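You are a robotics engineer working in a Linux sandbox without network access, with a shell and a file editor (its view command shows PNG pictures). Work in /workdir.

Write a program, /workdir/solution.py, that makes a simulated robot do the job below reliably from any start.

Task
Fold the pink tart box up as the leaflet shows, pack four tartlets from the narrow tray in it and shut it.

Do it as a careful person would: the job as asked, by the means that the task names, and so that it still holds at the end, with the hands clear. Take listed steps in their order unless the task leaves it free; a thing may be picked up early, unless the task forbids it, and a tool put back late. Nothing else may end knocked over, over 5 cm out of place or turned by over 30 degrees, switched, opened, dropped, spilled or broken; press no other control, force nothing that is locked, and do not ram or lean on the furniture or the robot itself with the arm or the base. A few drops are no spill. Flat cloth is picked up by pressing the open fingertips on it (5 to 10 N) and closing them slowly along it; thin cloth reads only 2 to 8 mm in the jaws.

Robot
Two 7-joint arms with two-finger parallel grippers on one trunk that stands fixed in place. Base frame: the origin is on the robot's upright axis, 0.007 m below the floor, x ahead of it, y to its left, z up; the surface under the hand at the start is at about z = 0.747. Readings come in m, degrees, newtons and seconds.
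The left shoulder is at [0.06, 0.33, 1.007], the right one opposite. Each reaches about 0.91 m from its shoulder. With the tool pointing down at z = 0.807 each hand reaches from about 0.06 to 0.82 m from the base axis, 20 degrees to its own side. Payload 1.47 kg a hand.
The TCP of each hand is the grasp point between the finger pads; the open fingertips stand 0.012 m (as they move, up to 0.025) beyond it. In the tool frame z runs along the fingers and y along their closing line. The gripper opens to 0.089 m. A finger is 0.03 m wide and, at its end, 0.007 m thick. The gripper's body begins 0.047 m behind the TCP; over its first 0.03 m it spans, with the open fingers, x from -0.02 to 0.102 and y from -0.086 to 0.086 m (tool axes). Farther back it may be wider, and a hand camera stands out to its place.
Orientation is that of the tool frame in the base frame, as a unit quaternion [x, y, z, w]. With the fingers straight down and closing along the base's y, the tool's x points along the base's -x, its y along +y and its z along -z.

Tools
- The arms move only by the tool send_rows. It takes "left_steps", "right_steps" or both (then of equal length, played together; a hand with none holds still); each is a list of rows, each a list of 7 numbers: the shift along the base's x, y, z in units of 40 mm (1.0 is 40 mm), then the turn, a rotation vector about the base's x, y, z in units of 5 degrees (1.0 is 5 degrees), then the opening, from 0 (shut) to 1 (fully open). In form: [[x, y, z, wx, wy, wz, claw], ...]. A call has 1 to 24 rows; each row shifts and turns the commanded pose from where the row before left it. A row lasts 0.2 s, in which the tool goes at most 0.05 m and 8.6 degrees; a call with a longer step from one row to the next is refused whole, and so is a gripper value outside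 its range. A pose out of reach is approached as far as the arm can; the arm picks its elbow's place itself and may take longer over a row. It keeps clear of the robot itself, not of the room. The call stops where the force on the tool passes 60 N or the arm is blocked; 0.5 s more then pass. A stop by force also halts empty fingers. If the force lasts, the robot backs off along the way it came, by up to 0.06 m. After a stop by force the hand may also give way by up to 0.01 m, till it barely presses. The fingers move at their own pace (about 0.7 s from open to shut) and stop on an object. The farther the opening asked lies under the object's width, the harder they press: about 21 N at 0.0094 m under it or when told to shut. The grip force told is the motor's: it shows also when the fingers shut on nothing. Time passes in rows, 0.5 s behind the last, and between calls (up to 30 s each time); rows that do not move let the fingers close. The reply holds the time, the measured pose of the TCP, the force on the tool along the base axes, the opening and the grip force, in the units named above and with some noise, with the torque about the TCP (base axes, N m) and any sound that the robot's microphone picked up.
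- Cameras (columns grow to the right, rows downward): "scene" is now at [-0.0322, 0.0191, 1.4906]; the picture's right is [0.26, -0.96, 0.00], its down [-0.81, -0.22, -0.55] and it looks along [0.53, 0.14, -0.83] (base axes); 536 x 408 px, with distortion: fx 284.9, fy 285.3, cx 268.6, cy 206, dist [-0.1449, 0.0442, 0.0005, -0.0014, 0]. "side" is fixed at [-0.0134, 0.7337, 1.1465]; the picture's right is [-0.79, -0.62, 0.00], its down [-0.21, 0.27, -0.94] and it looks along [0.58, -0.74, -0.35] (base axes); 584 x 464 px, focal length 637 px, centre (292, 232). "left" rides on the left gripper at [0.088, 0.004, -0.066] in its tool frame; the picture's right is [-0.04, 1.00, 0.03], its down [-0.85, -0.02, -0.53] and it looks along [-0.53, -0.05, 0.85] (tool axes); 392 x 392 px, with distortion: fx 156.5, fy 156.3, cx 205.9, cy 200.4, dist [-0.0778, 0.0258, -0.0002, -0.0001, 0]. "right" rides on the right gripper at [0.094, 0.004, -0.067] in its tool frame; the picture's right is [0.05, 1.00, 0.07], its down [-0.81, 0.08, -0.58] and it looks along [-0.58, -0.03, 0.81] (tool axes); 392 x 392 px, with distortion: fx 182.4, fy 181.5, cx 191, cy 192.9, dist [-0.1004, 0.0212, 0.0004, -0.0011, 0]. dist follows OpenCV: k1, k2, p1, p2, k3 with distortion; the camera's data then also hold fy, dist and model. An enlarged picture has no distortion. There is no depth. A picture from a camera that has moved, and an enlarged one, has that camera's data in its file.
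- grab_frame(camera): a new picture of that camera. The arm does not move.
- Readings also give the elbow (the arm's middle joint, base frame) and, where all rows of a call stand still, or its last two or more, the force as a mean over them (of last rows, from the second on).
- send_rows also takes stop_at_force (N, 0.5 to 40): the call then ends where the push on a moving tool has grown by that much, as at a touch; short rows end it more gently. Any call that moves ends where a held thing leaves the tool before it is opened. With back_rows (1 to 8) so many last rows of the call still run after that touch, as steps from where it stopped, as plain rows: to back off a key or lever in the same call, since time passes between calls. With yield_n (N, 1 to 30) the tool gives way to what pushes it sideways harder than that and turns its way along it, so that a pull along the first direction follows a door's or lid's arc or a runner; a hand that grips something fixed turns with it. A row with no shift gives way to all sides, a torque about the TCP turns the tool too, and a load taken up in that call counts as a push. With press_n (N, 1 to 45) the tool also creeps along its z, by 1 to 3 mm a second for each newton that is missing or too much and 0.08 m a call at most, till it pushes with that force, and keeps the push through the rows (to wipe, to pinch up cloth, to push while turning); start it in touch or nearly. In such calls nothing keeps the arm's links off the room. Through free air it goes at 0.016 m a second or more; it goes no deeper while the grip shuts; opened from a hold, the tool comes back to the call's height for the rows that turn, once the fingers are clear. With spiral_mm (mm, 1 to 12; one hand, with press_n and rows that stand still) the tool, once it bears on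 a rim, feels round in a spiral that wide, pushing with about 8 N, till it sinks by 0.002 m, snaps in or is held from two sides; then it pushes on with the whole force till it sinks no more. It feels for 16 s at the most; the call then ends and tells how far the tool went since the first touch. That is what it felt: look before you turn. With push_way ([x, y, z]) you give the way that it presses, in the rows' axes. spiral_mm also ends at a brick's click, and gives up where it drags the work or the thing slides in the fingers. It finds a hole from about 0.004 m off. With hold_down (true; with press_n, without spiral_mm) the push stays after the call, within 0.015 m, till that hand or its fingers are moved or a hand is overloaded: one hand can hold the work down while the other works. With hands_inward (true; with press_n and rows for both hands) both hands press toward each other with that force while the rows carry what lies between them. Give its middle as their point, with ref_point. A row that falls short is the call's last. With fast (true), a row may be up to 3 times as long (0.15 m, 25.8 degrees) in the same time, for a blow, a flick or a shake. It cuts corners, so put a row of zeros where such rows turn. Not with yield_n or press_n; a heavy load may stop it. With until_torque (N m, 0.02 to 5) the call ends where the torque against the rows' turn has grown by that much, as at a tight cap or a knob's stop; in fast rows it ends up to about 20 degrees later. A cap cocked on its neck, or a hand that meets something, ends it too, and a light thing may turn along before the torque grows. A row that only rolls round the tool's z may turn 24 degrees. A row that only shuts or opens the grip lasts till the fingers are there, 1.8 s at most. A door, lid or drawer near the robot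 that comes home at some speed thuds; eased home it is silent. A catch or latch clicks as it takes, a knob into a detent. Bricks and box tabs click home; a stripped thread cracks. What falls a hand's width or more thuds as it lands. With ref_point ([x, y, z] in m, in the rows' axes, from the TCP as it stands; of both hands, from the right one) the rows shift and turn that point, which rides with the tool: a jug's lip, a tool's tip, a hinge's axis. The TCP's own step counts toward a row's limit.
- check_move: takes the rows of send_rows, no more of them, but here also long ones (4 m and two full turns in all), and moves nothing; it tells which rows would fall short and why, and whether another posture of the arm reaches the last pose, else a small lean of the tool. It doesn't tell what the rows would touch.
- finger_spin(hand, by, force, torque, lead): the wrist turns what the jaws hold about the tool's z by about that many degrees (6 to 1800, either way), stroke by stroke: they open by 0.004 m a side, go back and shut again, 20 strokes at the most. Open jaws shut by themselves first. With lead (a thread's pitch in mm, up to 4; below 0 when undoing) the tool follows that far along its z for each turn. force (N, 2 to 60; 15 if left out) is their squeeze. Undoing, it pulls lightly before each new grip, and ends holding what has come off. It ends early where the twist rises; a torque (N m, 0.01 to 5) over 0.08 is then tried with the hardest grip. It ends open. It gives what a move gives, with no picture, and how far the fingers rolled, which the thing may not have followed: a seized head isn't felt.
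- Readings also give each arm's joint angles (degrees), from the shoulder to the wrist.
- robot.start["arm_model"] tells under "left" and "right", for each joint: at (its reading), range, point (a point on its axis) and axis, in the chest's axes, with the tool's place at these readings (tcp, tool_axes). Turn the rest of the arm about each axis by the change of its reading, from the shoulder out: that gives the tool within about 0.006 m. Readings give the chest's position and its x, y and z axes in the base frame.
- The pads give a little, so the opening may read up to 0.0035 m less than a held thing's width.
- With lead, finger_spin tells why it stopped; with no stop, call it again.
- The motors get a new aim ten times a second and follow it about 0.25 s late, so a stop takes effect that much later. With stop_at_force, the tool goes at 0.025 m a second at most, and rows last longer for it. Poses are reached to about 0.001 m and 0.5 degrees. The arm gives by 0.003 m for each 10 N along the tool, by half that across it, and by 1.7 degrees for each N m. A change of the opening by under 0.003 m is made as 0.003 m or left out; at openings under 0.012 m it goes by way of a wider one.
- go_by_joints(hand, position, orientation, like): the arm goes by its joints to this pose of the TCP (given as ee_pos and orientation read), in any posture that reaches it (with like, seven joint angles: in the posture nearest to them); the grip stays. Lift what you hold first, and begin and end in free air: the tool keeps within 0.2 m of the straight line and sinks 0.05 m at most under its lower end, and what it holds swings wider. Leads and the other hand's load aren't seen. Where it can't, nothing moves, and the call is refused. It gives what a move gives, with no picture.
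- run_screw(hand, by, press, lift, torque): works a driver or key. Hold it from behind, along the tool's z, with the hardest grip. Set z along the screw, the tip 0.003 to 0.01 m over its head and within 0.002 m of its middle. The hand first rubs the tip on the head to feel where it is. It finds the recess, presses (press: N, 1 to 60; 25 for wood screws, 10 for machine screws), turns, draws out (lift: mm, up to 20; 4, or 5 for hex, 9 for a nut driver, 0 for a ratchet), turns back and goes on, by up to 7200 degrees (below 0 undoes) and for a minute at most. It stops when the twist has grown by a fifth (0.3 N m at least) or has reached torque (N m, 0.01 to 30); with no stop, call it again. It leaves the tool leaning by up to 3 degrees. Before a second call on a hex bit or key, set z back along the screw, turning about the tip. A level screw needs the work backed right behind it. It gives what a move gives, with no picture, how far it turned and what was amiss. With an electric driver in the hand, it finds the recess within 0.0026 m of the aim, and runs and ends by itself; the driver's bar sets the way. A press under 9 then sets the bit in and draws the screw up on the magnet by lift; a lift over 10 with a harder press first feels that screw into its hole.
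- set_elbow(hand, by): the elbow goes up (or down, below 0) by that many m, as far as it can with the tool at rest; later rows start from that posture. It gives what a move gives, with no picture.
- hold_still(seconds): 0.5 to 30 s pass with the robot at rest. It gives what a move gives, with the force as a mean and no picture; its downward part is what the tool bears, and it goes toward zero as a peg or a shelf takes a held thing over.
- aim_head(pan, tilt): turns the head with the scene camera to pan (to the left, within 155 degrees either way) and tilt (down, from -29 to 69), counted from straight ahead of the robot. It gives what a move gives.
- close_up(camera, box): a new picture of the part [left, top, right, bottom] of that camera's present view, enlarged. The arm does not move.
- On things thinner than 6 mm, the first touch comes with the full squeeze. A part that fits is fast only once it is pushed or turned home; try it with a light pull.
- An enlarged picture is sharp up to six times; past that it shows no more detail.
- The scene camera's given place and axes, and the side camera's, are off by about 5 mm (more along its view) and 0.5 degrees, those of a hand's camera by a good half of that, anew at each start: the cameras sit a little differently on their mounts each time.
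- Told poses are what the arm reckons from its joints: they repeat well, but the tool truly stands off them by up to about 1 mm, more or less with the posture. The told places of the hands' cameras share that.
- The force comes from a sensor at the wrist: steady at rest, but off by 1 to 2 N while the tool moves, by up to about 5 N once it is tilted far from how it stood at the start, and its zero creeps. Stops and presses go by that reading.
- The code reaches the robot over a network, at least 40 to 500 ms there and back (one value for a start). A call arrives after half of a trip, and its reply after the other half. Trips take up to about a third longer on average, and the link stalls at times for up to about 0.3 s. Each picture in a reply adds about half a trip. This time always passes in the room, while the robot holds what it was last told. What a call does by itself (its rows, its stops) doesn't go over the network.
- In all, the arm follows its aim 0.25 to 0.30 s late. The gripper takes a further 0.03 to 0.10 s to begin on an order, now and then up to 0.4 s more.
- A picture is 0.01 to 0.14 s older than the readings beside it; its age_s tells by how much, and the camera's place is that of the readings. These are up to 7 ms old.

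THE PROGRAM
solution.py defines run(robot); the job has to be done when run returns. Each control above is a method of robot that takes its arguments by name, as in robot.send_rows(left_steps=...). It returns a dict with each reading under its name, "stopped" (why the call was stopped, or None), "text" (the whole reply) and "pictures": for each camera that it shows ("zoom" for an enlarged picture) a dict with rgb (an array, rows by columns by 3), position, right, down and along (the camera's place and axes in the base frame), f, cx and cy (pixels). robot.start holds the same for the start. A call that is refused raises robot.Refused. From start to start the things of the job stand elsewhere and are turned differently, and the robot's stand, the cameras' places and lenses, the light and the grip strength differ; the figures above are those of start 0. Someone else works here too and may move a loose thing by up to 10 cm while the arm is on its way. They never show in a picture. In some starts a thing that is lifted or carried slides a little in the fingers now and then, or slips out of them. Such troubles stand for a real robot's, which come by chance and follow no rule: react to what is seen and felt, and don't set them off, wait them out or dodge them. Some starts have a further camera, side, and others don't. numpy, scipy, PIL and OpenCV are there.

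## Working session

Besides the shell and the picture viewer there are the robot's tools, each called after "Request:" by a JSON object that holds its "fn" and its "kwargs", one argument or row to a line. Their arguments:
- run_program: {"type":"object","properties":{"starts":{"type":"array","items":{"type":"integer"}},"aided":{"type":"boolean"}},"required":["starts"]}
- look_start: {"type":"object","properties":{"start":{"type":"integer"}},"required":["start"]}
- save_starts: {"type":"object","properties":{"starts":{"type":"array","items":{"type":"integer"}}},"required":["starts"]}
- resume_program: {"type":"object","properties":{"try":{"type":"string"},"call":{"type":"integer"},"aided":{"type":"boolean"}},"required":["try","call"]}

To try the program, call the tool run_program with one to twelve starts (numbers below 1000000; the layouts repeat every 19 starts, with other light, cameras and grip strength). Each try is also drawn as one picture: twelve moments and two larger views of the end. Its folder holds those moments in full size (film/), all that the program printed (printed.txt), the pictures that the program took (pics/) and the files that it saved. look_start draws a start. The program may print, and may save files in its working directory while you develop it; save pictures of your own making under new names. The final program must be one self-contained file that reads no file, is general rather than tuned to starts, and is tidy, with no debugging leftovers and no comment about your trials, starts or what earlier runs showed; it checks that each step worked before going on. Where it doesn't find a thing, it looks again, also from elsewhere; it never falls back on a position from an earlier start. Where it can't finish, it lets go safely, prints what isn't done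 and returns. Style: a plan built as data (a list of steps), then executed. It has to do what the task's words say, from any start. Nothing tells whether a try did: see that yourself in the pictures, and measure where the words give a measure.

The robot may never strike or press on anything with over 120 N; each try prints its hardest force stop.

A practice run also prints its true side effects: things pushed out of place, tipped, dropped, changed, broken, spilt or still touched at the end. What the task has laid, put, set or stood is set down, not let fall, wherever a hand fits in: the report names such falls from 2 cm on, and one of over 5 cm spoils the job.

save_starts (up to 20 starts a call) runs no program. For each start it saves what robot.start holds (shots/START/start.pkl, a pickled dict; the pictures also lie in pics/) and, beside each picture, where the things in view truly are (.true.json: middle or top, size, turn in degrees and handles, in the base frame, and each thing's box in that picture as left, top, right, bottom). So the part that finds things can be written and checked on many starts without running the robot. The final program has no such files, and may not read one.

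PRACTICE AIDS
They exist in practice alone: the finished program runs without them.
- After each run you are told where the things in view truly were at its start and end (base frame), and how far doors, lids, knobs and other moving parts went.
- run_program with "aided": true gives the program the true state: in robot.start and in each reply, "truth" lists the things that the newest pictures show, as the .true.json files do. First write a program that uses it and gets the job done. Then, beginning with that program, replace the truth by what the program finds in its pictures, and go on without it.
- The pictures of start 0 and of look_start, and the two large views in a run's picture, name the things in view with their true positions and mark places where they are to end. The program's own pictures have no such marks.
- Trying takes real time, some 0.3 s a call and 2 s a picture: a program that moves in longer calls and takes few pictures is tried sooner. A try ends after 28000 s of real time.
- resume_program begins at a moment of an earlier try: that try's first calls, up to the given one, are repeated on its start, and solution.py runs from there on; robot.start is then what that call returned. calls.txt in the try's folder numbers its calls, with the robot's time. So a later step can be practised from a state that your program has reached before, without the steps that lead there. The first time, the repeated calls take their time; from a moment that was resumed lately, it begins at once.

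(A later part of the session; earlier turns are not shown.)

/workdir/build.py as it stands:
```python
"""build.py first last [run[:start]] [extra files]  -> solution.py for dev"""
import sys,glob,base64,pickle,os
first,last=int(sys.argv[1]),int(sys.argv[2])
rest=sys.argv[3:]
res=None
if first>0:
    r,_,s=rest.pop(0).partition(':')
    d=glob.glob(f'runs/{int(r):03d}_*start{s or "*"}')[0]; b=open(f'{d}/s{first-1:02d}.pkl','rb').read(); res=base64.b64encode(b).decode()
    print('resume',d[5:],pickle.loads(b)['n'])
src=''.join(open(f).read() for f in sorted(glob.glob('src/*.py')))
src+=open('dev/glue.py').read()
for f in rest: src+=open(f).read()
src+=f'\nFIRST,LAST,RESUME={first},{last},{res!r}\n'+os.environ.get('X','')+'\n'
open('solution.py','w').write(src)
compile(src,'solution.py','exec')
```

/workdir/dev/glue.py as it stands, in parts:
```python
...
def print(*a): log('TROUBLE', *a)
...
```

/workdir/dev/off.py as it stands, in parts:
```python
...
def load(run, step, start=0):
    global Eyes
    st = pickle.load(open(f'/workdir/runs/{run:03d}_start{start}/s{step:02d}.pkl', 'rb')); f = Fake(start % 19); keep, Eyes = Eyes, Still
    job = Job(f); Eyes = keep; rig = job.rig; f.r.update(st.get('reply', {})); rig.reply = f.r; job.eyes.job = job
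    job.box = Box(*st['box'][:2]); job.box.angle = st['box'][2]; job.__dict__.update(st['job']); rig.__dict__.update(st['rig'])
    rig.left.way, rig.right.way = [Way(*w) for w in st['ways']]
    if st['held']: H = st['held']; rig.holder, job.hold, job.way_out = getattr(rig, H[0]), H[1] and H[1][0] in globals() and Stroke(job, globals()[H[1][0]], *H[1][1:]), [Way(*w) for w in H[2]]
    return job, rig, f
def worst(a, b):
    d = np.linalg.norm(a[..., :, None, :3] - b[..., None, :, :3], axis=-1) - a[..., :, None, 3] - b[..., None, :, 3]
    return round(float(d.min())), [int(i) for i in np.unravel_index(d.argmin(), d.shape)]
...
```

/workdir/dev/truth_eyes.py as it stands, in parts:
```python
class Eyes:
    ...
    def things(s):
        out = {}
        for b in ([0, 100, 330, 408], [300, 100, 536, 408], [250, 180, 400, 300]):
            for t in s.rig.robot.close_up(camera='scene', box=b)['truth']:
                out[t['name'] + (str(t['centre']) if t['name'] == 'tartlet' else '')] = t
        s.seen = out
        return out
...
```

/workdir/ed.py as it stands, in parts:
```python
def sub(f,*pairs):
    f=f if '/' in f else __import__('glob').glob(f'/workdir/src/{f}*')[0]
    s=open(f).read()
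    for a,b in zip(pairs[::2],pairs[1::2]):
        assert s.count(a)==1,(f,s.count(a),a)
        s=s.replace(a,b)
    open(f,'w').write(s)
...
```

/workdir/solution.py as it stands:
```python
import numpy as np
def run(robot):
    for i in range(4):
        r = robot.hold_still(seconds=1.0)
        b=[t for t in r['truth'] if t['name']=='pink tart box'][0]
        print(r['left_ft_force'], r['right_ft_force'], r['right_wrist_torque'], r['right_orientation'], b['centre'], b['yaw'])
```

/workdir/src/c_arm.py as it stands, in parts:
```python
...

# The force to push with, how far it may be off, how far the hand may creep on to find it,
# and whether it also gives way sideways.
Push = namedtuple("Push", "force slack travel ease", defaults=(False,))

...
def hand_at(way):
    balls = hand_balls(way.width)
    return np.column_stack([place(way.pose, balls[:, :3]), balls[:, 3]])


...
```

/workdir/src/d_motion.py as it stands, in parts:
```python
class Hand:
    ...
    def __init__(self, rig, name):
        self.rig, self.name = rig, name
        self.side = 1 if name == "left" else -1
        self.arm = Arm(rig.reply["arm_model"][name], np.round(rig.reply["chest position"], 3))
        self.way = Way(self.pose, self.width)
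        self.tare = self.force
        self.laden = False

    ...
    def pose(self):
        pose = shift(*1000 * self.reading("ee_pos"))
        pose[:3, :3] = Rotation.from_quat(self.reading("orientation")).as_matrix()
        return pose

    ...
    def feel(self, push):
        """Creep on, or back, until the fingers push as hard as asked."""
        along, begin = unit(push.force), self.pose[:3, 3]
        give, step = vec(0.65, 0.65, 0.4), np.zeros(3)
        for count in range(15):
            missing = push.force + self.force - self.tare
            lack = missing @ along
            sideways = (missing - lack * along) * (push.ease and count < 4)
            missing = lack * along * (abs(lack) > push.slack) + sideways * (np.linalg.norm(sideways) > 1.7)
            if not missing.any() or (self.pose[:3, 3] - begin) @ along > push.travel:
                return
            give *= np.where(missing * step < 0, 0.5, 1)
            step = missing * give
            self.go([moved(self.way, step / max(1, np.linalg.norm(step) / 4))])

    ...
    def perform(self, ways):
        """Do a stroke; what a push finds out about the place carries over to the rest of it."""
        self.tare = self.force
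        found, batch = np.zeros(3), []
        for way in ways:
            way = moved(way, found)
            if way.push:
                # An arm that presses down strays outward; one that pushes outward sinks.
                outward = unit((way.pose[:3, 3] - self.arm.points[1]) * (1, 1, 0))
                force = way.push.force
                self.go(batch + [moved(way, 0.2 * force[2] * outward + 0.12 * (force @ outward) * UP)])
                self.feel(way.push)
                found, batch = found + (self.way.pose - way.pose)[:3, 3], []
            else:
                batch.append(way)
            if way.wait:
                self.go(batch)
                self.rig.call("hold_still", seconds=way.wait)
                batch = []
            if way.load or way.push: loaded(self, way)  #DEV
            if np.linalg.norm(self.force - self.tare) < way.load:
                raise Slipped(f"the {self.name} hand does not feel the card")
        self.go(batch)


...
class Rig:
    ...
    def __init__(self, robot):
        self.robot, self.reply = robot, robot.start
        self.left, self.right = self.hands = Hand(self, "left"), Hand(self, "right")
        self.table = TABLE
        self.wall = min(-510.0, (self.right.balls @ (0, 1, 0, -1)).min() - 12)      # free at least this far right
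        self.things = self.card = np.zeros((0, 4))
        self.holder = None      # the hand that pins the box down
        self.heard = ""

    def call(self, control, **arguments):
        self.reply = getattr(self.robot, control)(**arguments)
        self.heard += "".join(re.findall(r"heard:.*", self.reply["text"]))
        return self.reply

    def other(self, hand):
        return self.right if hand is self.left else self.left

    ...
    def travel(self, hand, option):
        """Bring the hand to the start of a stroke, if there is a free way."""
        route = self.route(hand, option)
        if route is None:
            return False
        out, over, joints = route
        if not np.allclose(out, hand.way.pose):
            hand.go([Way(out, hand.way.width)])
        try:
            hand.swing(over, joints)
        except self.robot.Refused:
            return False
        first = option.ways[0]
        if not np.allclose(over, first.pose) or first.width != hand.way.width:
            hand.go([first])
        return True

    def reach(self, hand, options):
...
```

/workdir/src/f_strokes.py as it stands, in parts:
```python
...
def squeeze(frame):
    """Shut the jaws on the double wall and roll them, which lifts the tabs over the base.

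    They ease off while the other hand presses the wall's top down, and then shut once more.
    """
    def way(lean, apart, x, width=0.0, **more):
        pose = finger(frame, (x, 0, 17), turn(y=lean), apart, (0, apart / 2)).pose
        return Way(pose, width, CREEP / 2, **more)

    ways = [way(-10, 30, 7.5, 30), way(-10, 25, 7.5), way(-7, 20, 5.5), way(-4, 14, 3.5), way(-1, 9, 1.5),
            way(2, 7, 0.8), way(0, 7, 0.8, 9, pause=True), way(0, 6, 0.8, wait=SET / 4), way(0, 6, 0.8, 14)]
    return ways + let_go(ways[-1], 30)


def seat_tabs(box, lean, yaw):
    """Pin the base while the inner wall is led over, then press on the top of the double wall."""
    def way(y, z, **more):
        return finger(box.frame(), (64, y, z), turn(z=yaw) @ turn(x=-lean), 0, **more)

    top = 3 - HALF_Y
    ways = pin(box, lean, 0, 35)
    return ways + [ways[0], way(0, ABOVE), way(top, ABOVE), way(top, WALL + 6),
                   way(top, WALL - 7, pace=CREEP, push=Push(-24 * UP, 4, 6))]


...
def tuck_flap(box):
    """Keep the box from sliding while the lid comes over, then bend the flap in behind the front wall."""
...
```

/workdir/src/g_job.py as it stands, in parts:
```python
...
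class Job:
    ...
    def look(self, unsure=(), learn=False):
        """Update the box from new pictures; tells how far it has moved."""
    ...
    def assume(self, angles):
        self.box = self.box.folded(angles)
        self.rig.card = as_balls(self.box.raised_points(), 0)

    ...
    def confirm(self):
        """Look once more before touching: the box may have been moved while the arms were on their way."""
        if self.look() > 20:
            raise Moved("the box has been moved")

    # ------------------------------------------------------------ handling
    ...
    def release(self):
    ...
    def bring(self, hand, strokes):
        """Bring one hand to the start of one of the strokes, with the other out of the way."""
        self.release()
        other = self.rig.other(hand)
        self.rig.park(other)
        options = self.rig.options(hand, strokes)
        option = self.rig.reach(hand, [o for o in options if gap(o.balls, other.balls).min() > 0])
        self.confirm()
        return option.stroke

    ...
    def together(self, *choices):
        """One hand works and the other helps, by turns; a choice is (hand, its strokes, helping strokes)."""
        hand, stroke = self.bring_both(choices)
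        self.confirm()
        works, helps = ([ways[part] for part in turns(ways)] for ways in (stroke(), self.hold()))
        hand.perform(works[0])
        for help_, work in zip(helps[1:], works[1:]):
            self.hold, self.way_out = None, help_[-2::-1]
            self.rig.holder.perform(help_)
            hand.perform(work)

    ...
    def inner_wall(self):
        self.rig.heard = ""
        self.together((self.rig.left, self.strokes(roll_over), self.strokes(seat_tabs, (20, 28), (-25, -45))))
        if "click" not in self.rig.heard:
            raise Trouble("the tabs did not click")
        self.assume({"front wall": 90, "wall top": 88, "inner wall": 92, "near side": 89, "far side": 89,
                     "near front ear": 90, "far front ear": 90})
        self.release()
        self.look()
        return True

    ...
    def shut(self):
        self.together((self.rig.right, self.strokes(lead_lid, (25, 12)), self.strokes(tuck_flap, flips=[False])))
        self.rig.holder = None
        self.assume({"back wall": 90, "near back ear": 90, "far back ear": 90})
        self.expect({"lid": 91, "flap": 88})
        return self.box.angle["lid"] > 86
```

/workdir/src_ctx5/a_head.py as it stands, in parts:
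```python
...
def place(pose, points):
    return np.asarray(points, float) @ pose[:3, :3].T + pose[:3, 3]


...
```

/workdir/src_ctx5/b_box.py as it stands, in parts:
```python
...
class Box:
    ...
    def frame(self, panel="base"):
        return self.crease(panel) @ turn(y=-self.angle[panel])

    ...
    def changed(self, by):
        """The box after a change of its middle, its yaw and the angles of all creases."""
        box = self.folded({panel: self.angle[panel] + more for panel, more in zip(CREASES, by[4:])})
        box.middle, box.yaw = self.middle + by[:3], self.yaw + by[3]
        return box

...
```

```bash
cd /workdir && cat src/e1_view.py src/e2_eyes.py
```

```text
# ---------------------------------------------------------------- pictures

def sample(image, pixels, outside=np.nan):
    """The picture's values at a table of (column, row) places."""
    return cv2.remap(image, pixels.astype(np.float32), None, cv2.INTER_LINEAR, borderValue=(outside,) * 3)


class View:
    """A picture, the camera that took it, and the balls round the arms that may hide things."""

    def __init__(self, picture, camera, balls):
        self.rgb, self.camera, self.balls = picture["rgb"], camera, balls
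        self.told = shift(*1000 * np.array(picture["position"]))
        axes = np.column_stack([picture[axis] for axis in ("right", "down", "along")])
        self.told[:3, :3] = Rotation.from_matrix(axes).as_matrix()
        self.pose = self.told
        self.focal = vec(picture["f"], picture.get("fy", picture["f"]))
        self.centre = vec(picture["cx"], picture["cy"]) - 0.5
        self.size = vec(*self.rgb.shape[1::-1])
        self.distortion = vec(*picture.get("dist", np.zeros(5)))
        red, green, blue = cv2.split(cv2.GaussianBlur(self.rgb.astype(np.float32), (0, 0), 0.7))
        self.pink = (red - green) / (red + green + 25)
        self.yellow = (np.minimum(red, green) - blue) / (green + blue + 25)

    def correct(self, error):
        """Allow for the shift and turn by which the camera sits off its told place."""
        self.pose = self.told @ shift(*error[:3]) @ turn(*error[3:])
        return self

    def project(self, points):
        local = (points - self.pose[:3, 3]) @ self.pose[:3, :3]
        x, y = np.moveaxis(np.clip(local[..., :2] / np.maximum(local[..., 2:], 1), -20, 20), -1, 0)
        k1, k2, p1, p2, k3 = self.distortion
        square = np.minimum(x * x + y * y, 4)
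        radial = 1 + square * (k1 + square * (k2 + square * k3)) + 2 * (p1 * y + p2 * x)
        return self.centre + self.focal * np.stack([x * radial + p2 * square, y * radial + p1 * square], -1)

    def rays(self, pixels):
        matrix = np.array([[self.focal[0], 0, self.centre[0]], [0, self.focal[1], self.centre[1]], [0, 0, 1]])
        flat = cv2.undistortPoints(np.reshape(pixels, (-1, 1, 2)).astype(float), matrix, self.distortion)[:, 0]
        return unit(np.column_stack([flat, np.ones(len(flat))]) @ self.pose[:3, :3].T)

    def scale(self, points):
        """Pixels per mm at these points."""
        return self.focal[0] / np.maximum((points - self.pose[:3, 3]) @ self.pose[:3, 2], 1)

    def sees(self, points):
        """Which points lie in the picture with no arm in front of them."""
        pixels, rays = self.project(points), points - self.pose[:3, 3]
        seen = ((pixels > 3) & (pixels < self.size - 4)).all(axis=-1)
        distance = np.linalg.norm(rays, axis=-1)
        for centre, radius in zip(self.balls[:, :3] - self.pose[:3, 3], self.balls[:, 3]):
            tangent = centre @ centre - (radius + 3) ** 2
            if tangent > 0:
                seen &= (rays @ centre < np.sqrt(tangent) * distance) | (distance ** 2 < tangent)
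        return seen

    def silhouette(self, box):
        mask = np.zeros(self.rgb.shape[:2], np.uint8)
        pixels = np.round(16 * self.project(RIM.points(box))).astype(np.int32)
        for panel in range(len(PANELS)):
            cv2.fillPoly(mask, [pixels[RIM.panel == panel]], 1, shift=4)
        return mask.astype(np.float32)


class Rim:
    """Points along the edges of all panels, each with the direction of its edge."""

    def __init__(self):
        rows = [(index, *(a + part * (b - a)), *unit(b - a))
                for index, (_, _, corners) in enumerate(PANELS.values())
                for a, b in zip(corners, np.roll(corners, -1, axis=0))
                for part in np.linspace(0, 1, int(np.linalg.norm(b - a) / 8) + 1, endpoint=False)]
        panel, self.at, self.along = np.split(np.array(rows), [1, 4], axis=1)
        self.panel = panel[:, 0].astype(int)

    def points(self, box, offset=0.0):
        frames = box.frames()[self.panel]
        return np.einsum("nij,nj->ni", frames[:, :3, :3], self.at + offset) + frames[:, :3, 3]


RIM = Rim()
CELL = 3.0      # mm per cell of a map of the table


def table_map(height, cell=CELL):
    """A grid of points over all that the robot can reach."""
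    x, y = np.mgrid[50:1000:cell, -850:850:cell]
    return np.stack([x, y, np.full_like(x, height)], -1)


def search_box(view, box, yaws):
    """Slide the box's outline over the table to where it best covers what is pink."""
    grid = table_map(box.middle[2])
    pixels, seen = view.project(grid), view.sees(grid)
    pink = sample(view.pink, pixels, 0)
    votes = (np.clip((pink - np.median(pink[seen])) / 0.07 - 1, -1, 1) * seen).astype(np.float32)
    found = []
    for yaw in yaws:
        turned = box.changed(vec(0, 0, 0, yaw - box.yaw))
        shape = sample(view.silhouette(turned), pixels, 0)
        left, top, wide, high = cv2.boundingRect((shape > 0.5).astype(np.uint8))
        if wide:
            scores = cv2.matchTemplate(votes, shape[top:top + high, left:left + wide], cv2.TM_CCORR)
            _, score, _, (column, row) = cv2.minMaxLoc(scores)
            found.append((score, shape.sum(), turned.changed(CELL * vec(row - top, column - left, 0, 0))))
    score, area, best = max(found, key=lambda entry: entry[0], default=(0, 1, None))
    return best if score > 0.3 * area else None


def find_edges(view, box, reach):
    """Where pink ends near the box's outline: which points of the rim, on which face, and where."""
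    frames = box.frames()
    facing = np.sign(((view.pose[:3, 3] - frames[:, :3, 3]) * frames[:, :3, 2]).sum(axis=1))
    face = np.outer(facing[RIM.panel], UP * CARD / 2)
    points = RIM.points(box, face)
    pixels, scale = view.project(points), view.scale(points)
    normal = unit(view.project(RIM.points(box, face + RIM.along)) - pixels + 1e-9)[:, ::-1] * (1, -1)
    steps = np.linspace(-1, 1, 41) * (reach * scale + 2.5)[:, None]
    lines = pixels[:, None] + steps[..., None] * normal[:, None]
    inside = sample(view.silhouette(box), lines, 0.5)
    outward = inside[:, :14].mean(axis=1) - inside[:, -14:].mean(axis=1)
    fall = np.sign(outward)[:, None] * (sample(view.pink, lines - 1.5 * normal[:, None])
                                        - sample(view.pink, lines + 1.5 * normal[:, None]))
    fall = np.nan_to_num(fall)
    peak = fall.argmax(axis=1)[:, None]
    height = np.take_along_axis(fall, peak, 1)
    weight = np.maximum(fall - height / 2, 1e-9) * (np.abs(steps - np.take_along_axis(steps, peak, 1)) < 3)
    found = pixels + normal * np.average(steps, axis=1, weights=weight)[:, None]
    outline = (np.abs(outward) > 0.9) & view.sees(points)
    use = outline & (height[:, 0] > 0.04)
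    return use, face, found[use], normal[use] / np.hypot(0.5, 0.6 * scale[use, None]), outline.sum()


def fit_box(views, box, errors, information):
    """Adjust the box, and with it the cameras, until its outline lies on the edges in the pictures.

    The unknowns are the changes of the box and then of the cameras, as far as the information
    matrix of what was known before goes. Also gives the share of the outline that fits.
    """
    def state(change):
        mounts = np.pad(change[4 + len(CREASES):], (0, errors.size))[:errors.size]
        return box.changed(change), errors + mounts.reshape(errors.shape)

    def misses(change, edges):
        box, errors = state(change)
        return np.concatenate([
            ((view.correct(errors[view.camera]).project(RIM.points(box, face)[use]) - found) * normal).sum(axis=1)
            for view, (use, face, found, normal, _) in zip(views, edges)])

    change = np.zeros(len(information))
    for reach in (20, 14, 9, 6, 4, 3, 3):
        now, mounts = state(change)
        edges = [find_edges(view.correct(mounts[view.camera]), now, reach) for view in views]
        miss = misses(change, edges)
        slopes = np.column_stack([(misses(change + step, edges) - miss) / 0.01
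                                  for step in 0.01 * np.eye(len(change))])
        step = np.zeros(len(change))
        for _ in range(4):
            weighted = slopes.T / (1 + ((miss + slopes @ step) / (reach / 2)) ** 2) / 4
            gained = information + weighted @ slopes
            step = -np.linalg.solve(gained, weighted @ miss + information @ change)
        change += step
    share = (np.abs(misses(change, edges)) < 3).sum() / max(sum(edge[-1] for edge in edges), 30)
    return *state(change), gained, share


def triangulate(views):
    """Points in space, from corners that are followed through three pictures of one moving camera."""
    greys = [cv2.cvtColor(view.rgb, cv2.COLOR_RGB2GRAY) for view in views]
    greys = [cv2.convertScaleAbs(grey, alpha=110 / grey.mean()) for grey in greys]
    corners = cv2.goodFeaturesToTrack(greys[1], 1200, 0.01, 4)
    if corners is None:
        return np.zeros((0, 3))
    ray, good, depths = views[1].rays(corners), True, []
    for grey, view in zip(greys[::2], views[::2]):
        there, tracked, _ = cv2.calcOpticalFlowPyrLK(greys[1], grey, corners, None, winSize=(11, 11))
        back, _, _ = cv2.calcOpticalFlowPyrLK(grey, greys[1], there, None, winSize=(11, 11))
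        other, base = view.rays(there), (view.pose - views[1].pose)[:3, 3]
        crossing = np.cross(ray, other)
        depths.append((np.cross(base, other) * crossing).sum(axis=1) / ((crossing ** 2).sum(axis=1) + 1e-12))
        skew = view.focal[0] * np.abs((unit(np.cross(base, ray)) * other).sum(axis=1))
        good = good & (tracked[:, 0] > 0) & (np.linalg.norm(back - corners, axis=2)[:, 0] < 0.4) & (skew < 0.7)
    depth = np.mean(depths, axis=0)
    points = views[1].pose[:3, 3] + depth[:, None] * ray
    return points[good & (np.ptp(depths, axis=0) < 0.04 * depth) & (depth < 900) & views[1].sees(points)]


def fill_boards(points, table):
    """The leaflets' boards show corners only where they are printed: fill them in down to the table."""
    chance, filled = np.random.default_rng(0), [points]
    points = points[points[:, 2] > table + 35]
    while len(points) >= 15:
        a, b, c = points[chance.integers(len(points), size=(3, 400))]
        normals = unit(np.cross(b - a, c - a) + 1e-9)
        close = np.abs(normals @ points.T - (normals * a).sum(axis=1)[:, None]) < 8
        close &= np.abs(normals[:, 2:]) < 0.55
        on = close[close.sum(axis=1).argmax()]
        if on.sum() < 15:
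            break
        board, points = points[on], points[~on]
        normal = np.linalg.svd(board - board.mean(axis=0))[2][2]
        board = board - np.outer((board - board.mean(axis=0)) @ normal, normal)
        level = unit(np.cross(UP, normal))
        slope = np.cross(normal, level)
        for side, height in product((-20, 0, 20), np.arange(table, board[:, 2].max() + 70, 35)):
            filled.append(board + side * level + np.outer(height - board[:, 2], slope / slope[2]))
    points = np.vstack(filled)
    return points[np.unique(np.round(points / 20), axis=0, return_index=True)[1]]


def find_tartlets(view, table):
    """The middles of the round yellow tops that are of a tartlet's size."""
    grid = table_map(table + 22, CELL / 2)
    pixels, seen = view.project(grid), view.sees(grid)
    yellow = sample(view.yellow, pixels, 0)
    mask = ((yellow > np.median(yellow[seen]) + 0.22) & seen).astype(np.uint8)
    mask = cv2.morphologyEx(mask, cv2.MORPH_CLOSE, np.ones((5, 5)))
    inner = cv2.distanceTransform(mask, cv2.DIST_L2, 5) * CELL / 2
    count, cores = cv2.connectedComponents((inner > 15).astype(np.uint8))
    found = []
    for core in (cores == label for label in range(1, count)):
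        middle, radius = grid[core].mean(axis=0), inner[core].max()
        if 17 < radius < 29 and np.linalg.norm(grid[core] - middle, axis=1).max() < radius - 7:
            found.append(middle)
    return np.reshape(found, (-1, 3))


class Eyes:
    """Finds things with the head's and the hands' cameras, and learns how these sit on their mounts."""

    CAMERAS = ("scene", "left", "right")

    def __init__(self, rig):
        self.rig = rig
        self.errors = np.zeros((3, 6))
        # The covariance of the table's height and the cameras' errors.
        self.doubt = np.diag(vec(10, 5, 5, 8, 0.5, 0.5, 0.5, *[3, 3, 4, 0.3, 0.3, 0.3] * 2) ** 2)
        self.wide = None

    def view(self, camera, box=None):
        robot, index = self.rig.robot, self.CAMERAS.index(camera)
        picture = (robot.close_up(camera=camera, box=box)["pictures"]["zoom"] if box
                   else robot.grab_frame(camera=camera)["pictures"][camera])
        return View(picture, index, np.vstack([hand.balls for hand in self.rig.hands])).correct(self.errors[index])

    def aim(self, pan, tilt=55.0):
        self.rig.call("aim_head", pan=float(pan), tilt=tilt)
        self.wide = self.view("scene")

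    def close_up(self, points, margin):
        """The head camera's enlarged picture of these points."""
        pixels, spare = self.wide.project(points), margin * self.wide.scale(points).mean()
        corners = np.clip([pixels.min(axis=0) - spare, pixels.max(axis=0) + spare], 0, self.wide.size)
        return self.view("scene", corners.astype(int).ravel().tolist() if np.ptp(corners, axis=0).min() > 30 else None)

    def find(self, box):
        """Turn the head until it has the box in view."""
        for pan in (0, -40, 40):
            self.aim(pan)
            found = search_box(self.wide, box, range(0, 360, 4))
            if found:
                self.aim(heading(found.middle) / 2)
                return found
        raise Trouble("the box is nowhere to be seen")

    def follow(self, box, unsure=(), learn=False):
        """The box as new pictures show it; only the unsure creases may have other angles."""
        views = [self.close_up(RIM.points(box), 70), self.view("left"), self.view("right")]
        spread = vec(50, 50, 0.01, 20, *[8 if panel in unsure else 0.01 for panel in CREASES])
        information = np.diag(np.pad(spread ** -2, (0, self.errors.size * learn)))
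        kept = np.ix_(*[np.r_[2, len(spread):len(information)]] * 2)
        if learn:
            information[kept] = np.linalg.inv(self.doubt)
        guesses, elsewhere = [box], search_box(views[0], box, box.yaw + np.arange(-40, 41, 4))
        if elsewhere and box.distance(elsewhere) > 10:
            guesses.append(elsewhere)
        fits = [fit_box(views, search_angles(views, guess, unsure), self.errors, information) for guess in guesses]
        box, errors, information, share = max(fits, key=lambda fit: fit[-1])
        record(self, views, guesses[0], box, unsure, share)  #DEV
        if share < 0.45:
            raise Trouble("the box does not look as it should")
        if learn:
            self.errors, self.doubt = errors, np.linalg.inv(information)[kept]
        return box

    def touched(self, box, height):
        """Take in the height at which a finger felt the base."""
        gain = self.doubt[0] / (self.doubt[0, 0] + 0.1)
        change = gain * (height - CARD / 2 - box.middle[2])
        self.errors += change[1:].reshape(self.errors.shape)
        self.doubt -= np.outer(gain, self.doubt[0])
        return box.changed(vec(0, 0, change[0], 0))

    def scan(self, box):
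        """Points on whatever else stands on the table, from each hand's camera as it moves sideways."""
        points = []
        for hand in self.rig.hands:
            views = [self.view(hand.name)]
            for _ in range(3):
                hand.go([moved(hand.way, (0, 25 * hand.side, 0))])
                self.rig.call("hold_still", seconds=0.5)
                views.append(self.view(hand.name))
            points += [triangulate(views[:3]), triangulate(views[1:])]
        points, table = np.vstack(points), box.middle[2]
        off_card = np.linalg.norm(points[:, None, :2] - RIM.points(box)[:, :2], axis=2).min(axis=1) > 12
        return fill_boards(points[off_card & (points[:, 2] > table + 18)], table)

    def tartlets(self, hand=None):
        """The tartlets that a hand's camera shows, or else the head's."""
        if hand:
            return find_tartlets(self.view(hand.name), self.rig.table)
        area = np.array(list(product((250, 850), (-400, 450), [self.rig.table])))
        return find_tartlets(self.close_up(area, 0), self.rig.table)


def search_angles(views, box, panels):
    return box
```

```bash
cd /workdir && cat dev/glue.py; echo ------; cat all.sh cl.sh ed.py; echo -----; cat dev/p1.py dev/off.py; ls dev
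```

```text
import builtins, pickle, base64, time, traceback
from PIL import Image
np.set_printoptions(precision=1, suppress=True, linewidth=200)
def log(*a):
    with open('log.txt', 'a') as f: builtins.print(*a, file=f)
def true_name(n):
    n = n[14:].replace('right', 'near').replace('left', 'far').replace('lid wing', 'wing').replace('lid flap', 'flap')
    return n or 'base'
def true_box(things, box):
    ts = {true_name(t['name']): t for t in things if t['name'].startswith('pink tart box') and true_name(t['name']) in PANELS}
    for n, t in ts.items():
        if 'now' in t: box.angle[n] = t['now']
    if 'base' in ts:
        box.middle, box.yaw = 1000 * np.array(ts['base']['centre']), ts['base']['yaw'] % 360
        box.tilt = ts['base']['tilt']
    z = Box((0, 0, 0), 0); z.angle = box.angle
    a = np.array([place(z.frame(n), (PANELS[n].outline.max(0) + PANELS[n].outline.min(0)) / 2) for n in ts if 'wing' not in n and n not in ('lid', 'flap')])
    b = np.array([ts[n]['centre'] for n in ts if 'wing' not in n and n not in ('lid', 'flap')]) * 1000
    if len(a) > 3:
        ca, cb = [(p - p.mean(0))[:, :2] @ [1, 1j] for p in (a, b)]
        box.yaw = np.degrees(np.angle(np.vdot(ca, cb))) % 360
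        box.middle = (b - place(turn(z=box.yaw), a)).mean(0)
    return box
def short(box):
    return f"{box.middle.round(1)} {box.yaw:.1f} " + ' '.join(''.join(w[0] for w in k.split()) + f'={v:.0f}' for k, v in box.angle.items() if abs(v) > 0.5)
class Spy:
    def __init__(s, r, n): s.r = r; s.n = n; s.start = r.start; s.Refused = r.Refused; s.t = 0; s.peak = 0; s.seen = []
    def __getattr__(s, k):
        def f(**kw):
            s.n += 1
            try: r = getattr(s.r, k)(**kw)
            except s.r.Refused as e:
                log('  REFUSED', k, e); raise
            t0, s.t = s.t, r.get('t', s.t)
            if k in ('close_up', 'grab_frame'): s.seen = s.seen[-2:] + [r.get('truth', [])]
            for m in re.findall(r'[^\n]{0,50}(?:click|thud|sound|crack|snap|short|reach)[^\n]{0,60}', r.get('text', '')): log('  !', s.n, m)
            if r.get('stopped'): log('  STOP', r['stopped'])
            if 'left_ft_force' in r:
                with open('calls_log.txt', 'a') as fl:
                    builtins.print(s.n, k, len(kw.get('left_steps', kw.get('right_steps', []))), 'L' if 'left_steps' in kw or kw.get('hand') == 'left' else 'R', f'{s.t - t0:.1f}', *[x for h in ('left', 'right') for x in ((1000 * np.array(r[h + '_ee_pos'])).round(1), np.array(r[h + '_ft_force']), round(1000 * r[h + '_gripper_width'], 1))], file=fl)
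            return r
        return f
def snap(job, name, cam='side', at=(0, 60, 40), rad=260):
    if cam not in START_CAM:
        Image.fromarray(job.eyes.close_up(place(job.box.frame(), [at]), rad).rgb).save(name + '.png'); return dict(truth=job.rig.robot.seen[-1])
    c = START_CAM[cam]; p = place(job.box.frame(), at) / 1000 - c['position']; z = p @ c['along']
    u, v, k = c['cx'] + c['f'] * (p @ c['right']) / z, c['cy'] + c['f'] * (p @ c['down']) / z, rad / 1000 / z * c['f']; H, W = c['shape']
    r = job.rig.robot.close_up(camera=cam, box=[int(max(0, u - k)), int(max(0, v - k * H / W)), int(min(W, u + k)), int(min(H, v + k * H / W))])
    Image.fromarray(r['pictures']['zoom']['rgb']).save(name + '.png')
    return r
TRACE, TRACING, SHOTS = [], [], []
_go, _perform = Hand.go, Hand.perform
def traced_go(self, ways):
    if not (TRACING and getattr(self, 'busy', 0)): return _go(self, ways)
    job = TRACING[0]
    for w in ways:
        _go(self, [w]); b = true_box(self.rig.reply['truth'], job.box.folded({})); fr = job.box.frame()
        log('  ', self.rig.robot.n, self.name[0], place(np.linalg.inv(fr) @ self.pose, (0, 0, tip(self.width))).round(), f'w{self.width:.0f}', (fr[:3, :3].T @ (self.force - self.tare)).round(1), short(b))
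        if SHOTS: snap(job, f'a{self.rig.robot.n:04d}', *SHOTS)
def traced_perform(self, ways):
    self.busy = len(ways) > 3
    try: return _perform(self, ways)
    finally: self.busy = 0
Hand.go, Hand.perform = traced_go, traced_perform
def hsnap(job, name, hand, at, rad):
    c = job.rig.robot.grab_frame(camera=hand)['pictures'][hand]; p = place(job.box.frame(), at) / 1000 - c['position']; z = p @ c['along']
    x, y = (p @ c['right']) / z, (p @ c['down']) / z; q = 1 + c['dist'][0] * (x * x + y * y)
    u, v, k = c['cx'] + c['f'] * x * q, c['cy'] + c['f'] * y * q, rad / 1000 / z * c['f']; H, W = c['rgb'].shape[:2]
    r = job.rig.robot.close_up(camera=hand, box=[int(max(0, u - k)), int(max(0, v - k)), int(min(W, u + k)), int(min(H, v + k))])
    Image.fromarray(r['pictures']['zoom']['rgb']).save(name + '.png')
def say(job, h, tag=''):
    b = true_box(job.rig.reply['truth'], job.box.folded({})); fr = job.box.frame()
    log(tag, job.rig.robot.n, place(np.linalg.inv(fr) @ h.pose, (0, 0, tip(h.width))).round(1), f'w{h.width:.1f} g{h.reading("finger_force"):.0f}', (fr[:3, :3].T @ (h.force - h.tare)).round(1), short(b))
def like(h, w): return w if w.pose[:3, 0] @ h.way.pose[:3, 0] > 0 else flipped([w])[0]
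STEP, TRUE = [0], [None]
def thin(v): return {k: x for k, x in v.__dict__.items() if k not in ('pink', 'yellow')}
def thick(d):
    v = View(dict(rgb=d['rgb'], position=(0, 0, 0), right=(1, 0, 0), down=(0, 1, 0), along=(0, 0, 1), f=1, cx=0, cy=0), 0, None); v.__dict__.update(d); return v
def record(eyes, views, guess, box, unsure, share):
    spy = eyes.rig.robot; things = sum(spy.seen, []); tb = true_box(things, box.folded({})) if things else box
    pk = lambda b: (b.middle.copy(), b.yaw, dict(b.angle))
    pickle.dump(dict(views=[thin(v) for v in views], guess=pk(guess), box=pk(box), true=pk(tb), unsure=unsure, step=STEP[0], things=things, errors=eyes.errors), open(f'look{spy.n:04d}.pkl', 'wb'))
    e = np.r_[box.middle - tb.middle, (box.yaw - tb.yaw + 180) % 360 - 180]
    off = ' '.join(''.join(w[0] for w in k.split()) + f'={v:.0f}/{tb.angle[k]:.0f}' for k, v in box.angle.items() if abs(v - tb.angle[k]) > 5 or k in unsure)
    if unsure or np.abs(e).max() > 2 or share < 0.8: log(f'  look {spy.n} {share:.2f}', e, off)
    if CHEAT: box.angle.update({k: tb.angle[k] for k in unsure})
CHEAT = False
def loaded(h, way):
    job = JOB[0]; b = true_box(h.rig.reply.get('truth', []), job.box.folded({})); f = h.force - h.tare
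    with open('log.txt', 'a') as fl: fl.write(f"({np.hypot(*f[:2]):.1f},{f[2]:.1f})" + '/'.join(f'{b.angle[k]:.1f}' for k in job.touched) + ' ')
JOB = []
def named(o): return o.stroke.shape.__name__ + '(' + ','.join(f'{a:.0f}' for a in o.stroke.arguments if np.isscalar(a) and not isinstance(a, str)) + ')' + 'f' * o.stroke.flip
def paired(pairs, costs):
    if len(pairs): h, w, p = pairs[costs.argmin()]; log(f'\npairs {costs.min():.1f}', h.name, named(w), named(p), p.joints.round(), w.joints.round(), 'gap', elbow_room(w, p).round())
def print(*a): log('TROUBLE', *a)
def state(job):
    rig = job.rig
    return dict(box=(job.box.middle, job.box.yaw, job.box.angle), job={k: v for k, v in job.__dict__.items() if k not in ('rig', 'eyes', 'box', 'hold', 'way_out')},
                held=rig.holder and (rig.holder.name, job.hold and (job.hold.shape.__name__, *job.hold[2:]), [tuple(w[:3]) for w in job.way_out]), eyes={k: v for k, v in job.eyes.__dict__.items() if k not in ('rig', 'wide')}, wide=thin(job.eyes.wide),
                rig={k: rig.__dict__[k] for k in ('table', 'things', 'card', 'wall')}, ways=[tuple(h.way[:2]) for h in (rig.left, rig.right)], model=MODEL, cam=START_CAM, reply={k: v for k, v in rig.reply.items() if k not in ('pictures', 'truth')}, n=rig.robot.n)
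def run(robot):
    global MODEL, START_CAM
    st = RESUME and pickle.loads(base64.b64decode(RESUME))
    MODEL = st['model'] if st else robot.start['arm_model']; robot.start['arm_model'] = MODEL
    START_CAM = st['cam'] if st else {k: {**{a: b for a, b in c.items() if a != 'rgb'}, 'shape': c['rgb'].shape[:2]} for k, c in robot.start['pictures'].items()}
    spy = Spy(robot, st['n'] if st else 0)
    if st:
        spy.start = spy.hold_still(seconds=0.5); spy.start['arm_model'] = MODEL
    job = Job(spy); rig = job.rig; JOB.append(job)
    if st:
        job.box = Box(*st['box'][:2]); job.box.angle = st['box'][2]; job.__dict__.update(st['job']); job.eyes.__dict__.update(st['eyes']); rig.__dict__.update(st['rig']); job.eyes.wide = thick(st['wide'])
        rig.left.way, rig.right.way = [Way(*w) for w in st['ways']]
        if st['held']: H = st['held']; rig.holder, job.hold, job.way_out = getattr(rig, H[0]), H[1] and H[1][0] in globals() and Stroke(job, globals()[H[1][0]], *H[1][1:]), [Way(*w) for w in H[2]]
    t0 = time.time()
    try:
        for i, step in list(enumerate(PLAN))[FIRST:LAST + 1]:
            TRACING[:] = [job] if i in TRACE else []
            STEP[0] = i; name = step.name; ok = do_step(job, step); TRACING.clear()
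            snap(job, f'a{i:02d}')
            log(f'== {i} {name} {ok} t={spy.t:.0f} real={time.time() - t0:.0f} call={spy.n}', short(job.box))
            pickle.dump(state(job), open(f's{i:02d}.pkl', 'wb'))
            if not ok: break
        if 'extra' in globals(): extra(job)
    except Exception as e:
        log("" if isinstance(e, Trouble) else traceback.format_exc()[-700:]); snap(job, 'a99')
------
N=${1:-$(ls -d runs/* | tail -1 | cut -c6-8)}
for r in $(ls -dv runs/${N}_start${S:-*}); do echo "#### $r"; grep -vE "${G:-^pairs|^grip|STOP.*left the tool}" $r/log.txt | sed -E 's/  +/ /g; s/\[ /[/g; s/ \]/]/g; s/(^==.*\] [0-9.]+) .*/\1/' | cut -c1-${W:-170} | tail -${T:-80}; done
R=$(ls -d runs/* | tail -1); awk -v a=${1:-0} -v b=${2:-9999} '$1>=a && $1<=b' $R/calls_log.txt | sed 's/  */ /g; s/send_rows/r/; s/go_by_joints 0/J/; s/hold_still 0 R/H/; s/\[ /[/g; s/ \]/]/g' | cut -c1-150
def sub(f,*pairs):
    f=f if '/' in f else __import__('glob').glob(f'/workdir/src/{f}*')[0]
    s=open(f).read()
    for a,b in zip(pairs[::2],pairs[1::2]):
        assert s.count(a)==1,(f,s.count(a),a)
        s=s.replace(a,b)
    open(f,'w').write(s)
def fn(f,start,end,new):
    f=f if '/' in f else __import__('glob').glob(f'/workdir/src/{f}*')[0]
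    s=open(f).read(); i=s.index(start); j=s.index(end,i+1) if end else len(s)
    open(f,'w').write(s[:i]+new+s[j:])
-----
"""offline planner test: p1.py run start [first step]"""
import sys
exec(open('/workdir/dev/off.py').read())
explain()
def chain(job,rig,f,first,verbose=True):
    global log
    out=[]; log=(lambda *a: print('   ',*a)) if verbose else (lambda *a: None)
    Hand.grip_gently=lambda s: 48.
    for i,(name,act,args,_) in list(enumerate(PLAN))[first:]:
        t=time.time(); rig.asked=[]; seen=[]
        if verbose: log=lambda *a: seen.append(a) or len(seen)>2 or 'pairs' not in a[0] or print('   ',*a)
        try:
            if act is Job.pack:
                k=np.argmin(job.blocked().any(0)); act(job,*args); S=place(job.box.frame(),SLOTS)
                job.tartlets[np.argmax(np.where(apart(job.tartlets,S)>13,job.tartlets[:,0],0))]=S[k]+22*UP
            else: act(job,*args)
            if verbose: print(i,name,f'{time.time()-t:.1f}s',job.box.middle.round(),round(job.box.yaw))
        except Trouble as e:
            out.append(f'{i}:{e}'); 
            if verbose:
                print(i,name,'TROUBLE',e)
                for h,m,n in rig.asked:
                    if len(m[0]())>1: print('    ',h.name,n,len(m[0]())); why(rig,h,m) if n<4 else 0
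    return out
if __name__=='__main__':
    first=int(sys.argv[3]) if len(sys.argv)>3 else 1
    for s in sys.argv[2].split(','):
        job,rig,f=load(int(sys.argv[1]),first-1,int(s)); b=job.box
        print(s,chain(job,rig,f,first,',' not in sys.argv[2]),b.middle.round(),round(b.yaw),'->',job.box.middle.round(),round(job.box.yaw),flush=True)
"""offline helpers: exec the sources with a kinematic fake robot"""
import glob, pickle, builtins, time
exec(''.join(open(f).read() for f in sorted(glob.glob('/workdir/src/*.py'))))
np.set_printoptions(precision=1, suppress=True, linewidth=200)
log = print
class Fake:
    Refused = RuntimeError
    def __init__(s, n=0):
        s.start = pickle.load(open(f'/workdir/shots/{n}/start.pkl', 'rb')); s.r = dict(s.start); s.t = 0; s.trail = []
        s.arm = {h: Arm(s.start['arm_model'][h], np.round(s.start['chest position'], 3)) for h in ('left', 'right')}
    def put(s, h, q):
        T = s.arm[h].forward(q[None])[0][0]
        s.r = dict(s.r, stopped=None, text='', **{h + '_joint angles': q, h + '_ee_pos': T[:3, 3] / 1000, h + '_orientation': Rotation.from_matrix(T[:3, :3]).as_quat()})
    def send_rows(s, **kw):
        for h in ('left', 'right'):
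            for row in kw.get(h + '_steps', []):
                q = np.array(s.r[h + '_joint angles'], float); T = s.arm[h].forward(q[None])[0][0]
                G = turn(*5 * np.array(row[3:6])) @ T; G[:3, 3] = T[:3, 3] + 40 * np.array(row[:3])
                s.put(h, s.arm[h].solve(q[None], G, 20)[0][0]); s.r[h + '_gripper_width'] = row[6] * OPEN / 1000; s.t += .2
        return s.r
    def go_by_joints(s, hand, like, **kw): s.put(hand, np.array(like)); s.t += 2.5; return s.r
    def hold_still(s, seconds): s.t += seconds; return s.r
Hand.perform = lambda self, ways: self.go(ways)

class Still:
    def __init__(s, rig): s.rig = rig
    def follow(s, box, unsure=(), learn=False): return box
    def tartlets(s, hand=None): return s.job.tartlets
def load(run, step, start=0):
    global Eyes
    st = pickle.load(open(f'/workdir/runs/{run:03d}_start{start}/s{step:02d}.pkl', 'rb')); f = Fake(start % 19); keep, Eyes = Eyes, Still
    job = Job(f); Eyes = keep; rig = job.rig; f.r.update(st.get('reply', {})); rig.reply = f.r; job.eyes.job = job
    job.box = Box(*st['box'][:2]); job.box.angle = st['box'][2]; job.__dict__.update(st['job']); rig.__dict__.update(st['rig'])
    rig.left.way, rig.right.way = [Way(*w) for w in st['ways']]
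    if st['held']: H = st['held']; rig.holder, job.hold, job.way_out = getattr(rig, H[0]), H[1] and H[1][0] in globals() and Stroke(job, globals()[H[1][0]], *H[1][1:]), [Way(*w) for w in H[2]]
    return job, rig, f
def worst(a, b):
    d = np.linalg.norm(a[..., :, None, :3] - b[..., None, :, :3], axis=-1) - a[..., :, None, 3] - b[..., None, :, 3]
    return round(float(d.min())), [int(i) for i in np.unravel_index(d.argmin(), d.shape)]
def why(rig, hand, makers):
    for k, make in enumerate(makers):
        for flip in [getattr(make, 'flip', '')] * (k < 6):
            ways = make()
            q = np.array([hand.joints] + [(j1, -10, j3, 120, j5, 70, 0) for j1, j3, j5 in product((-20, 30, 80), (-50, 0, 50), (-70, 0, 70))], float)
            q = (hand.arm.solve(q, ways[0].pose, 60)[0] + 180) % 360 - 180; V = []
            for w in ways:
                q, miss = hand.arm.solve(q, w.pose, 12); b = hand.arm.balls(q, w.width)[:, 2:-4]; x, y, z, r = np.moveaxis(b, -1, 0)
                V.append([np.where(miss > 1, -miss, 99), hand.arm.slack(q) - 5, (z - r - rig.table).min(1), (y - r - rig.wall).min(1), (np.hypot(x + 60, y) - 90 - r).min(1), gap(b, rig.things)])
            V = np.array(V); m = V.min(0); i = m.min(0).argmax()
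            print('      ', hand.name, k, flip, *[f'{n}={m[j, i]:.0f}@{V[:, j, i].argmin()}' for j, n in enumerate('reach slack table wall mast things'.split()) if m[j, i] < 15])
def explain(on=True):
    keep = Rig.options
    def options(self, hand, makers, *a):
        o = keep(self, hand, makers, *a); self.asked = getattr(self, 'asked', [])[-7:] + [(hand, makers, len(o))]; return o
    Rig.options = options
def named(o): return o.stroke.shape.__name__ + '(' + ','.join(f'{a:.0f}' for a in o.stroke.arguments if np.isscalar(a) and not isinstance(a, str)) + ')' + 'f' * o.stroke.flip
def paired(pairs, costs):
    if len(pairs) and np.isfinite(costs.min()): h, w, p = pairs[costs.argmin()]; log(f'pairs {costs.min():.1f}', h.name, named(w), named(p), 'gap', elbow_room(w, p).round())
    elif len(pairs):
        h, w, p = max(pairs, key=lambda q: elbow_room(*q[1:])); H, W = ([o.balls[part] for part in turns(o.ways)] for o in (p, w)); O = [b for q in zip(H, W) for b in q]
        log('pairs none', h.name, named(w), named(p), [worst(m, r[-1]) for r, m in zip(O, O[1:])])
e1.py
e2.py
e3.py
e4.py
glue.py
k1.py
lay.py
lib0.py
off.py
ortho.npy
p1.py
t.py
truth_eyes.py
v1.py
x.py
x_close.py
```

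```bash
cd /workdir && python3 - <<'E'
from ed import *
sub('c_','''# The force to push with, how far it may be off, how far the hand may creep on to find it,
# and whether it also gives way sideways.
Push = namedtuple("Push", "force slack travel ease", defaults=(False,))''','''# The force to push with, how far it may be off, how far the hand may creep on to find it,
# whether it also gives way sideways, and a sound that makes it needless.
Push = namedtuple("Push", "force slack travel ease sound", defaults=(False, None))''')
sub('d_','''            if not missing.any() or (self.pose[:3, 3] - begin) @ along > push.travel:
                return
''','''            if not missing.any() or (self.pose[:3, 3] - begin) @ along > push.travel or push.sound in self.rig.heard:
                return
''','''        self.tare = self.force
        found, batch''','''        found, batch''','''        self.heard = ""
''','''        self.heard = []
''','''        self.heard += "".join(re.findall(r"heard:.*", self.reply["text"]))''','''        self.heard += re.findall(r"\\w+", " ".join(re.findall(r"heard:(.*)", self.reply["text"])))''',
'''            hand.go([first])
        return True''','''            hand.go([first])
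        hand.tare = hand.force
        return True''')
sub('f_','''way(0, 6, 0.8, wait=SET / 4), way(0, 6, 0.8, 14)]''','''way(0, 6, 0.8, pause=True), way(0, 6, 0.8, 14)]''',
'''    They ease off while the other hand presses the wall's top down, and then shut once more.''','''    They ease off while the other hand begins to press the wall's top down, and then shut once more.''',
'''                   way(top, WALL - 7, pace=CREEP, push=Push(-24 * UP, 4, 6))]''','''                   way(top, WALL - 4, pace=CREEP, push=Push(-15 * UP, 3, 6), pause=True),
                   way(top, WALL - 6, push=Push(-50 * UP, 3, 6, sound="click")), way(top, ABOVE)]''')
sub('g_','''        hand.perform(works[0])
        for help_, work in zip(helps[1:], works[1:]):
            self.hold, self.way_out = None, help_[-2::-1]
            self.rig.holder.perform(help_)
''','''        hand.perform(works[0])
        for help_, work in zip(helps[1:], works[1:]):
            self.rig.holder = self.hold = None
            self.rig.other(hand).perform(help_)
''','''        self.rig.heard = ""
''','''        self.rig.heard.clear()
''','''        self.release()
        self.look()
        return True
''','''        self.look()
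        return True
''','''        self.rig.holder = None
        self.assume({"back wall": 90''','''        self.assume({"back wall": 90''')
E
grep -n "WALL" runs/070_start12/log.txt | head; tail -22 runs/070_start12/log.txt | cut -c1-170; python3 dev/p1.py 65 12 9 2>&1 | tail -40
```

```text
pairs 9.2 left roll_over()f seat_tabs(20,-25) [ -7.   9.  17. 131.  27.  41.  77.] [  8.  24.  14. 118.  78.  45. -40.] gap 14.0
  STOP stopped in row 3 (right hand): the held thing left the tool; the commanded pose is now the measured one
(1.6,32.4)48.2/7.4/38.7   look 275 0.69 [ 0.7  1.7  0.6 -0.3] fs=86/80
rolled 277 [-44.6 -87.2  18.4] [0. 2. 0.] [ 2.7 19.5  5.3] [ 2. -1. 30.] w10.0 [90.4, 49.6, 126.1] 0
press 279 [-46.5 -86.2  17.8] [-2. -1.  1.] [ 62.7 -87.2  57.7] [ 3.  0. 13.] w8.4 [90.2, 54.7, 121.2] 0
shut 280 [-45.7 -87.4  17.3] [-2. -2.  1.] [ 62.7 -86.8  57.1] [ 3.  1. 12.] w6.5 [90.3, 57.5, 122.2] 0
press 281 [-45.8 -87.5  17. ] [-3. -2.  1.] [ 62.5 -86.9  56.8] [ 4.  1. 17.] w6.5 [90.3, 57.6, 122.1] 0
press 282 [-45.7 -87.5  17.2] [-4. -1.  1.] [ 62.5 -87.4  56.7] [ 6.  2. 24.] w6.5 [90.3, 58.0, 121.7] 0
press 283 [-45.8 -87.2  17.1] [-5. -1.  1.] [ 62.8 -87.   56.6] [ 9.  3. 30.] w6.5 [90.3, 58.6, 121.2] 0
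press 284 [-45.9 -87.3  16.8] [-6. -2.  1.] [ 62.7 -87.1  56.3] [10.  3. 36.] w6.5 [90.3, 59.3, 120.5] 1
press 285 [-45.7 -87.6  17. ] [-8. -2.  1.] [ 62.7 -87.   56.4] [12.  3. 41.] w6.5 [90.2, 60.4, 119.5] 0
  ! 286 heard: click, click
press 286 [-45.3 -87.7  17.3] [-8. -2.  1.] [ 63.  -86.1  54.2] [12.  5. 43.] w6.5 [89.6, 92.6, 87.9] 0
    pairs 9.2 left roll_over()f seat_tabs(20,-25) gap 14.0
9 lock the inner wall over the ears TROUBLE the tabs did not click
     left 5 23
     right 43 10
10 make room round the lid 1.6s [ 500. -111.  740.] 182
    pairs 2.0 right peel(0,-1,8)f pin(-20,0,-30) gap 185.0
    pairs 1.7 right raise_wall(226,48,-1) pin(-20,0,-30) gap 88.0
11 raise the back wall and the lid 2.2s [ 500. -111.  740.] 182
    pairs 7.4 right peel(76,1,8) pin(-40,-34,205,56) gap 15.0
12 fold the near wing 1.5s [ 500. -111.  740.] 182
    pairs 6.1 right peel(-76,-1,8) pin(-40,22,205,56) gap 7.0
13 fold the far wing 1.3s [ 500. -111.  740.] 182
    pairs 2.5 right fold_up(0,15,-1,112) pin(-40,0,170,56) gap 33.0
14 fold the flap 1.0s [ 500. -111.  740.] 182
15 pack tartlet 1 3.5s [ 500. -111.  740.] 182
16 pack tartlet 2 3.0s [ 500. -111.  740.] 182
17 pack tartlet 3 1.5s [ 500. -111.  740.] 182
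18 pack tartlet 4 2.7s [ 500. -111.  740.] 182
19 shut the lid TROUBLE the hands do not both fit at the box
     right 5 17
     left 0 10
       left 0 False things=-5@2
12 ['9:the tabs did not click', '19:the hands do not both fit at the box'] [ 500. -171.  740.] 183 -> [ 500. -111.  740.] 182
```

```bash
cd /workdir && cat > dev/t.py <<'E'
exec(open('/workdir/dev/off.py').read())
job,rig,f=load(65,8,12)
job.box=job.box.changed(vec(0,60,0,0))
ways=tuck_flap(job.box)
inv=np.linalg.inv(job.box.frame())
for w in ways:
    b=hand_at(w)[:-4]; d,(i,j)=worst(b,rig.things); print(d,i,place(inv,b[i,:3]).round(),b[i,3],place(inv,rig.things[j,:3]).round(),rig.things[j,3])
print(place(inv,job.tartlets).round())
a=place(inv,job.around); print(a[(abs(a[:,0])<150)&(a[:,1]<-100)&(a[:,1]>-420)].round())
E
python3 dev/t.py; X="CHEAT=True;TRIES=2" python3 build.py 9 19 65:12
```

```text
38 4 [  -0. -257.   98.] 27.0 [ -19. -317.   70.] 4.0
-3 4 [   0. -252.   53.] 27.0 [  11. -237.    6.] 27.0
-5 4 [   0. -239.   53.] 27.0 [  11. -237.    6.] 27.0
4 4 [   0. -277.   58.] 27.0 [   6. -265.   26.] 4.0
56 4 [  -0. -254.  153.] 27.0 [ -45. -310.  105.] 4.0
76 4 [  -0. -224.  152.] 27.0 [ -71. -303.  140.] 4.0
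85 4 [   0. -212.  145.] 27.0 [ -45. -310.  105.] 4.0
88 4 [  -0. -199.  142.] 27.0 [  11. -237.    6.] 27.0
78 4 [  -0. -219.  144.] 27.0 [ -45. -310.  105.] 4.0
85 4 [   0. -294.  231.] 27.0 [ -71. -303.  140.] 4.0
[[  11. -237.   21.]
 [ -44. -265.   21.]
 [-127. -256.   21.]
 [-221. -257.   21.]]
[[  34. -236.   19.]
 [  21. -256.   19.]
 [  32. -331.   -0.]
 [  27. -352.   -0.]
 [  22. -371.   -0.]
 [  16. -391.   -0.]
 [  10. -213.   19.]
 [  17. -224.   19.]
 [  17. -260.   22.]
 [   6. -265.   26.]
 [   6. -324.   35.]
 [  -5. -356.   40.]
 [  -5. -364.   40.]
 [  -6. -227.   22.]
 [ -17. -260.   22.]
 [ -22. -265.   21.]
 [ -19. -317.   70.]
 [ -11. -340.   47.]
 [ -25. -338.   70.]
 [  -7. -345.   44.]
 [ -17. -344.   52.]
 [ -11. -363.   44.]
 [ -10. -384.   35.]
 [ -24. -415.   21.]
 [ -40. -241.   19.]
 [ -27. -269.   19.]
 [ -31. -283.   19.]
 [ -26. -340.   70.]
 [ -30. -357.   70.]
 [ -35. -377.   70.]
 [ -45. -310.  105.]
 [ -51. -331.  105.]
 [ -56. -351.  105.]
 [ -61. -370.  105.]
 [ -71. -303.  140.]
 [ -77. -324.  140.]
 [ -82. -344.  140.]
 [ -87. -363.  140.]
 [-122. -279.   23.]
 [-132. -229.   28.]
 [-131. -274.   28.]
 [-144. -263.   24.]]
resume 065_start12 258
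```

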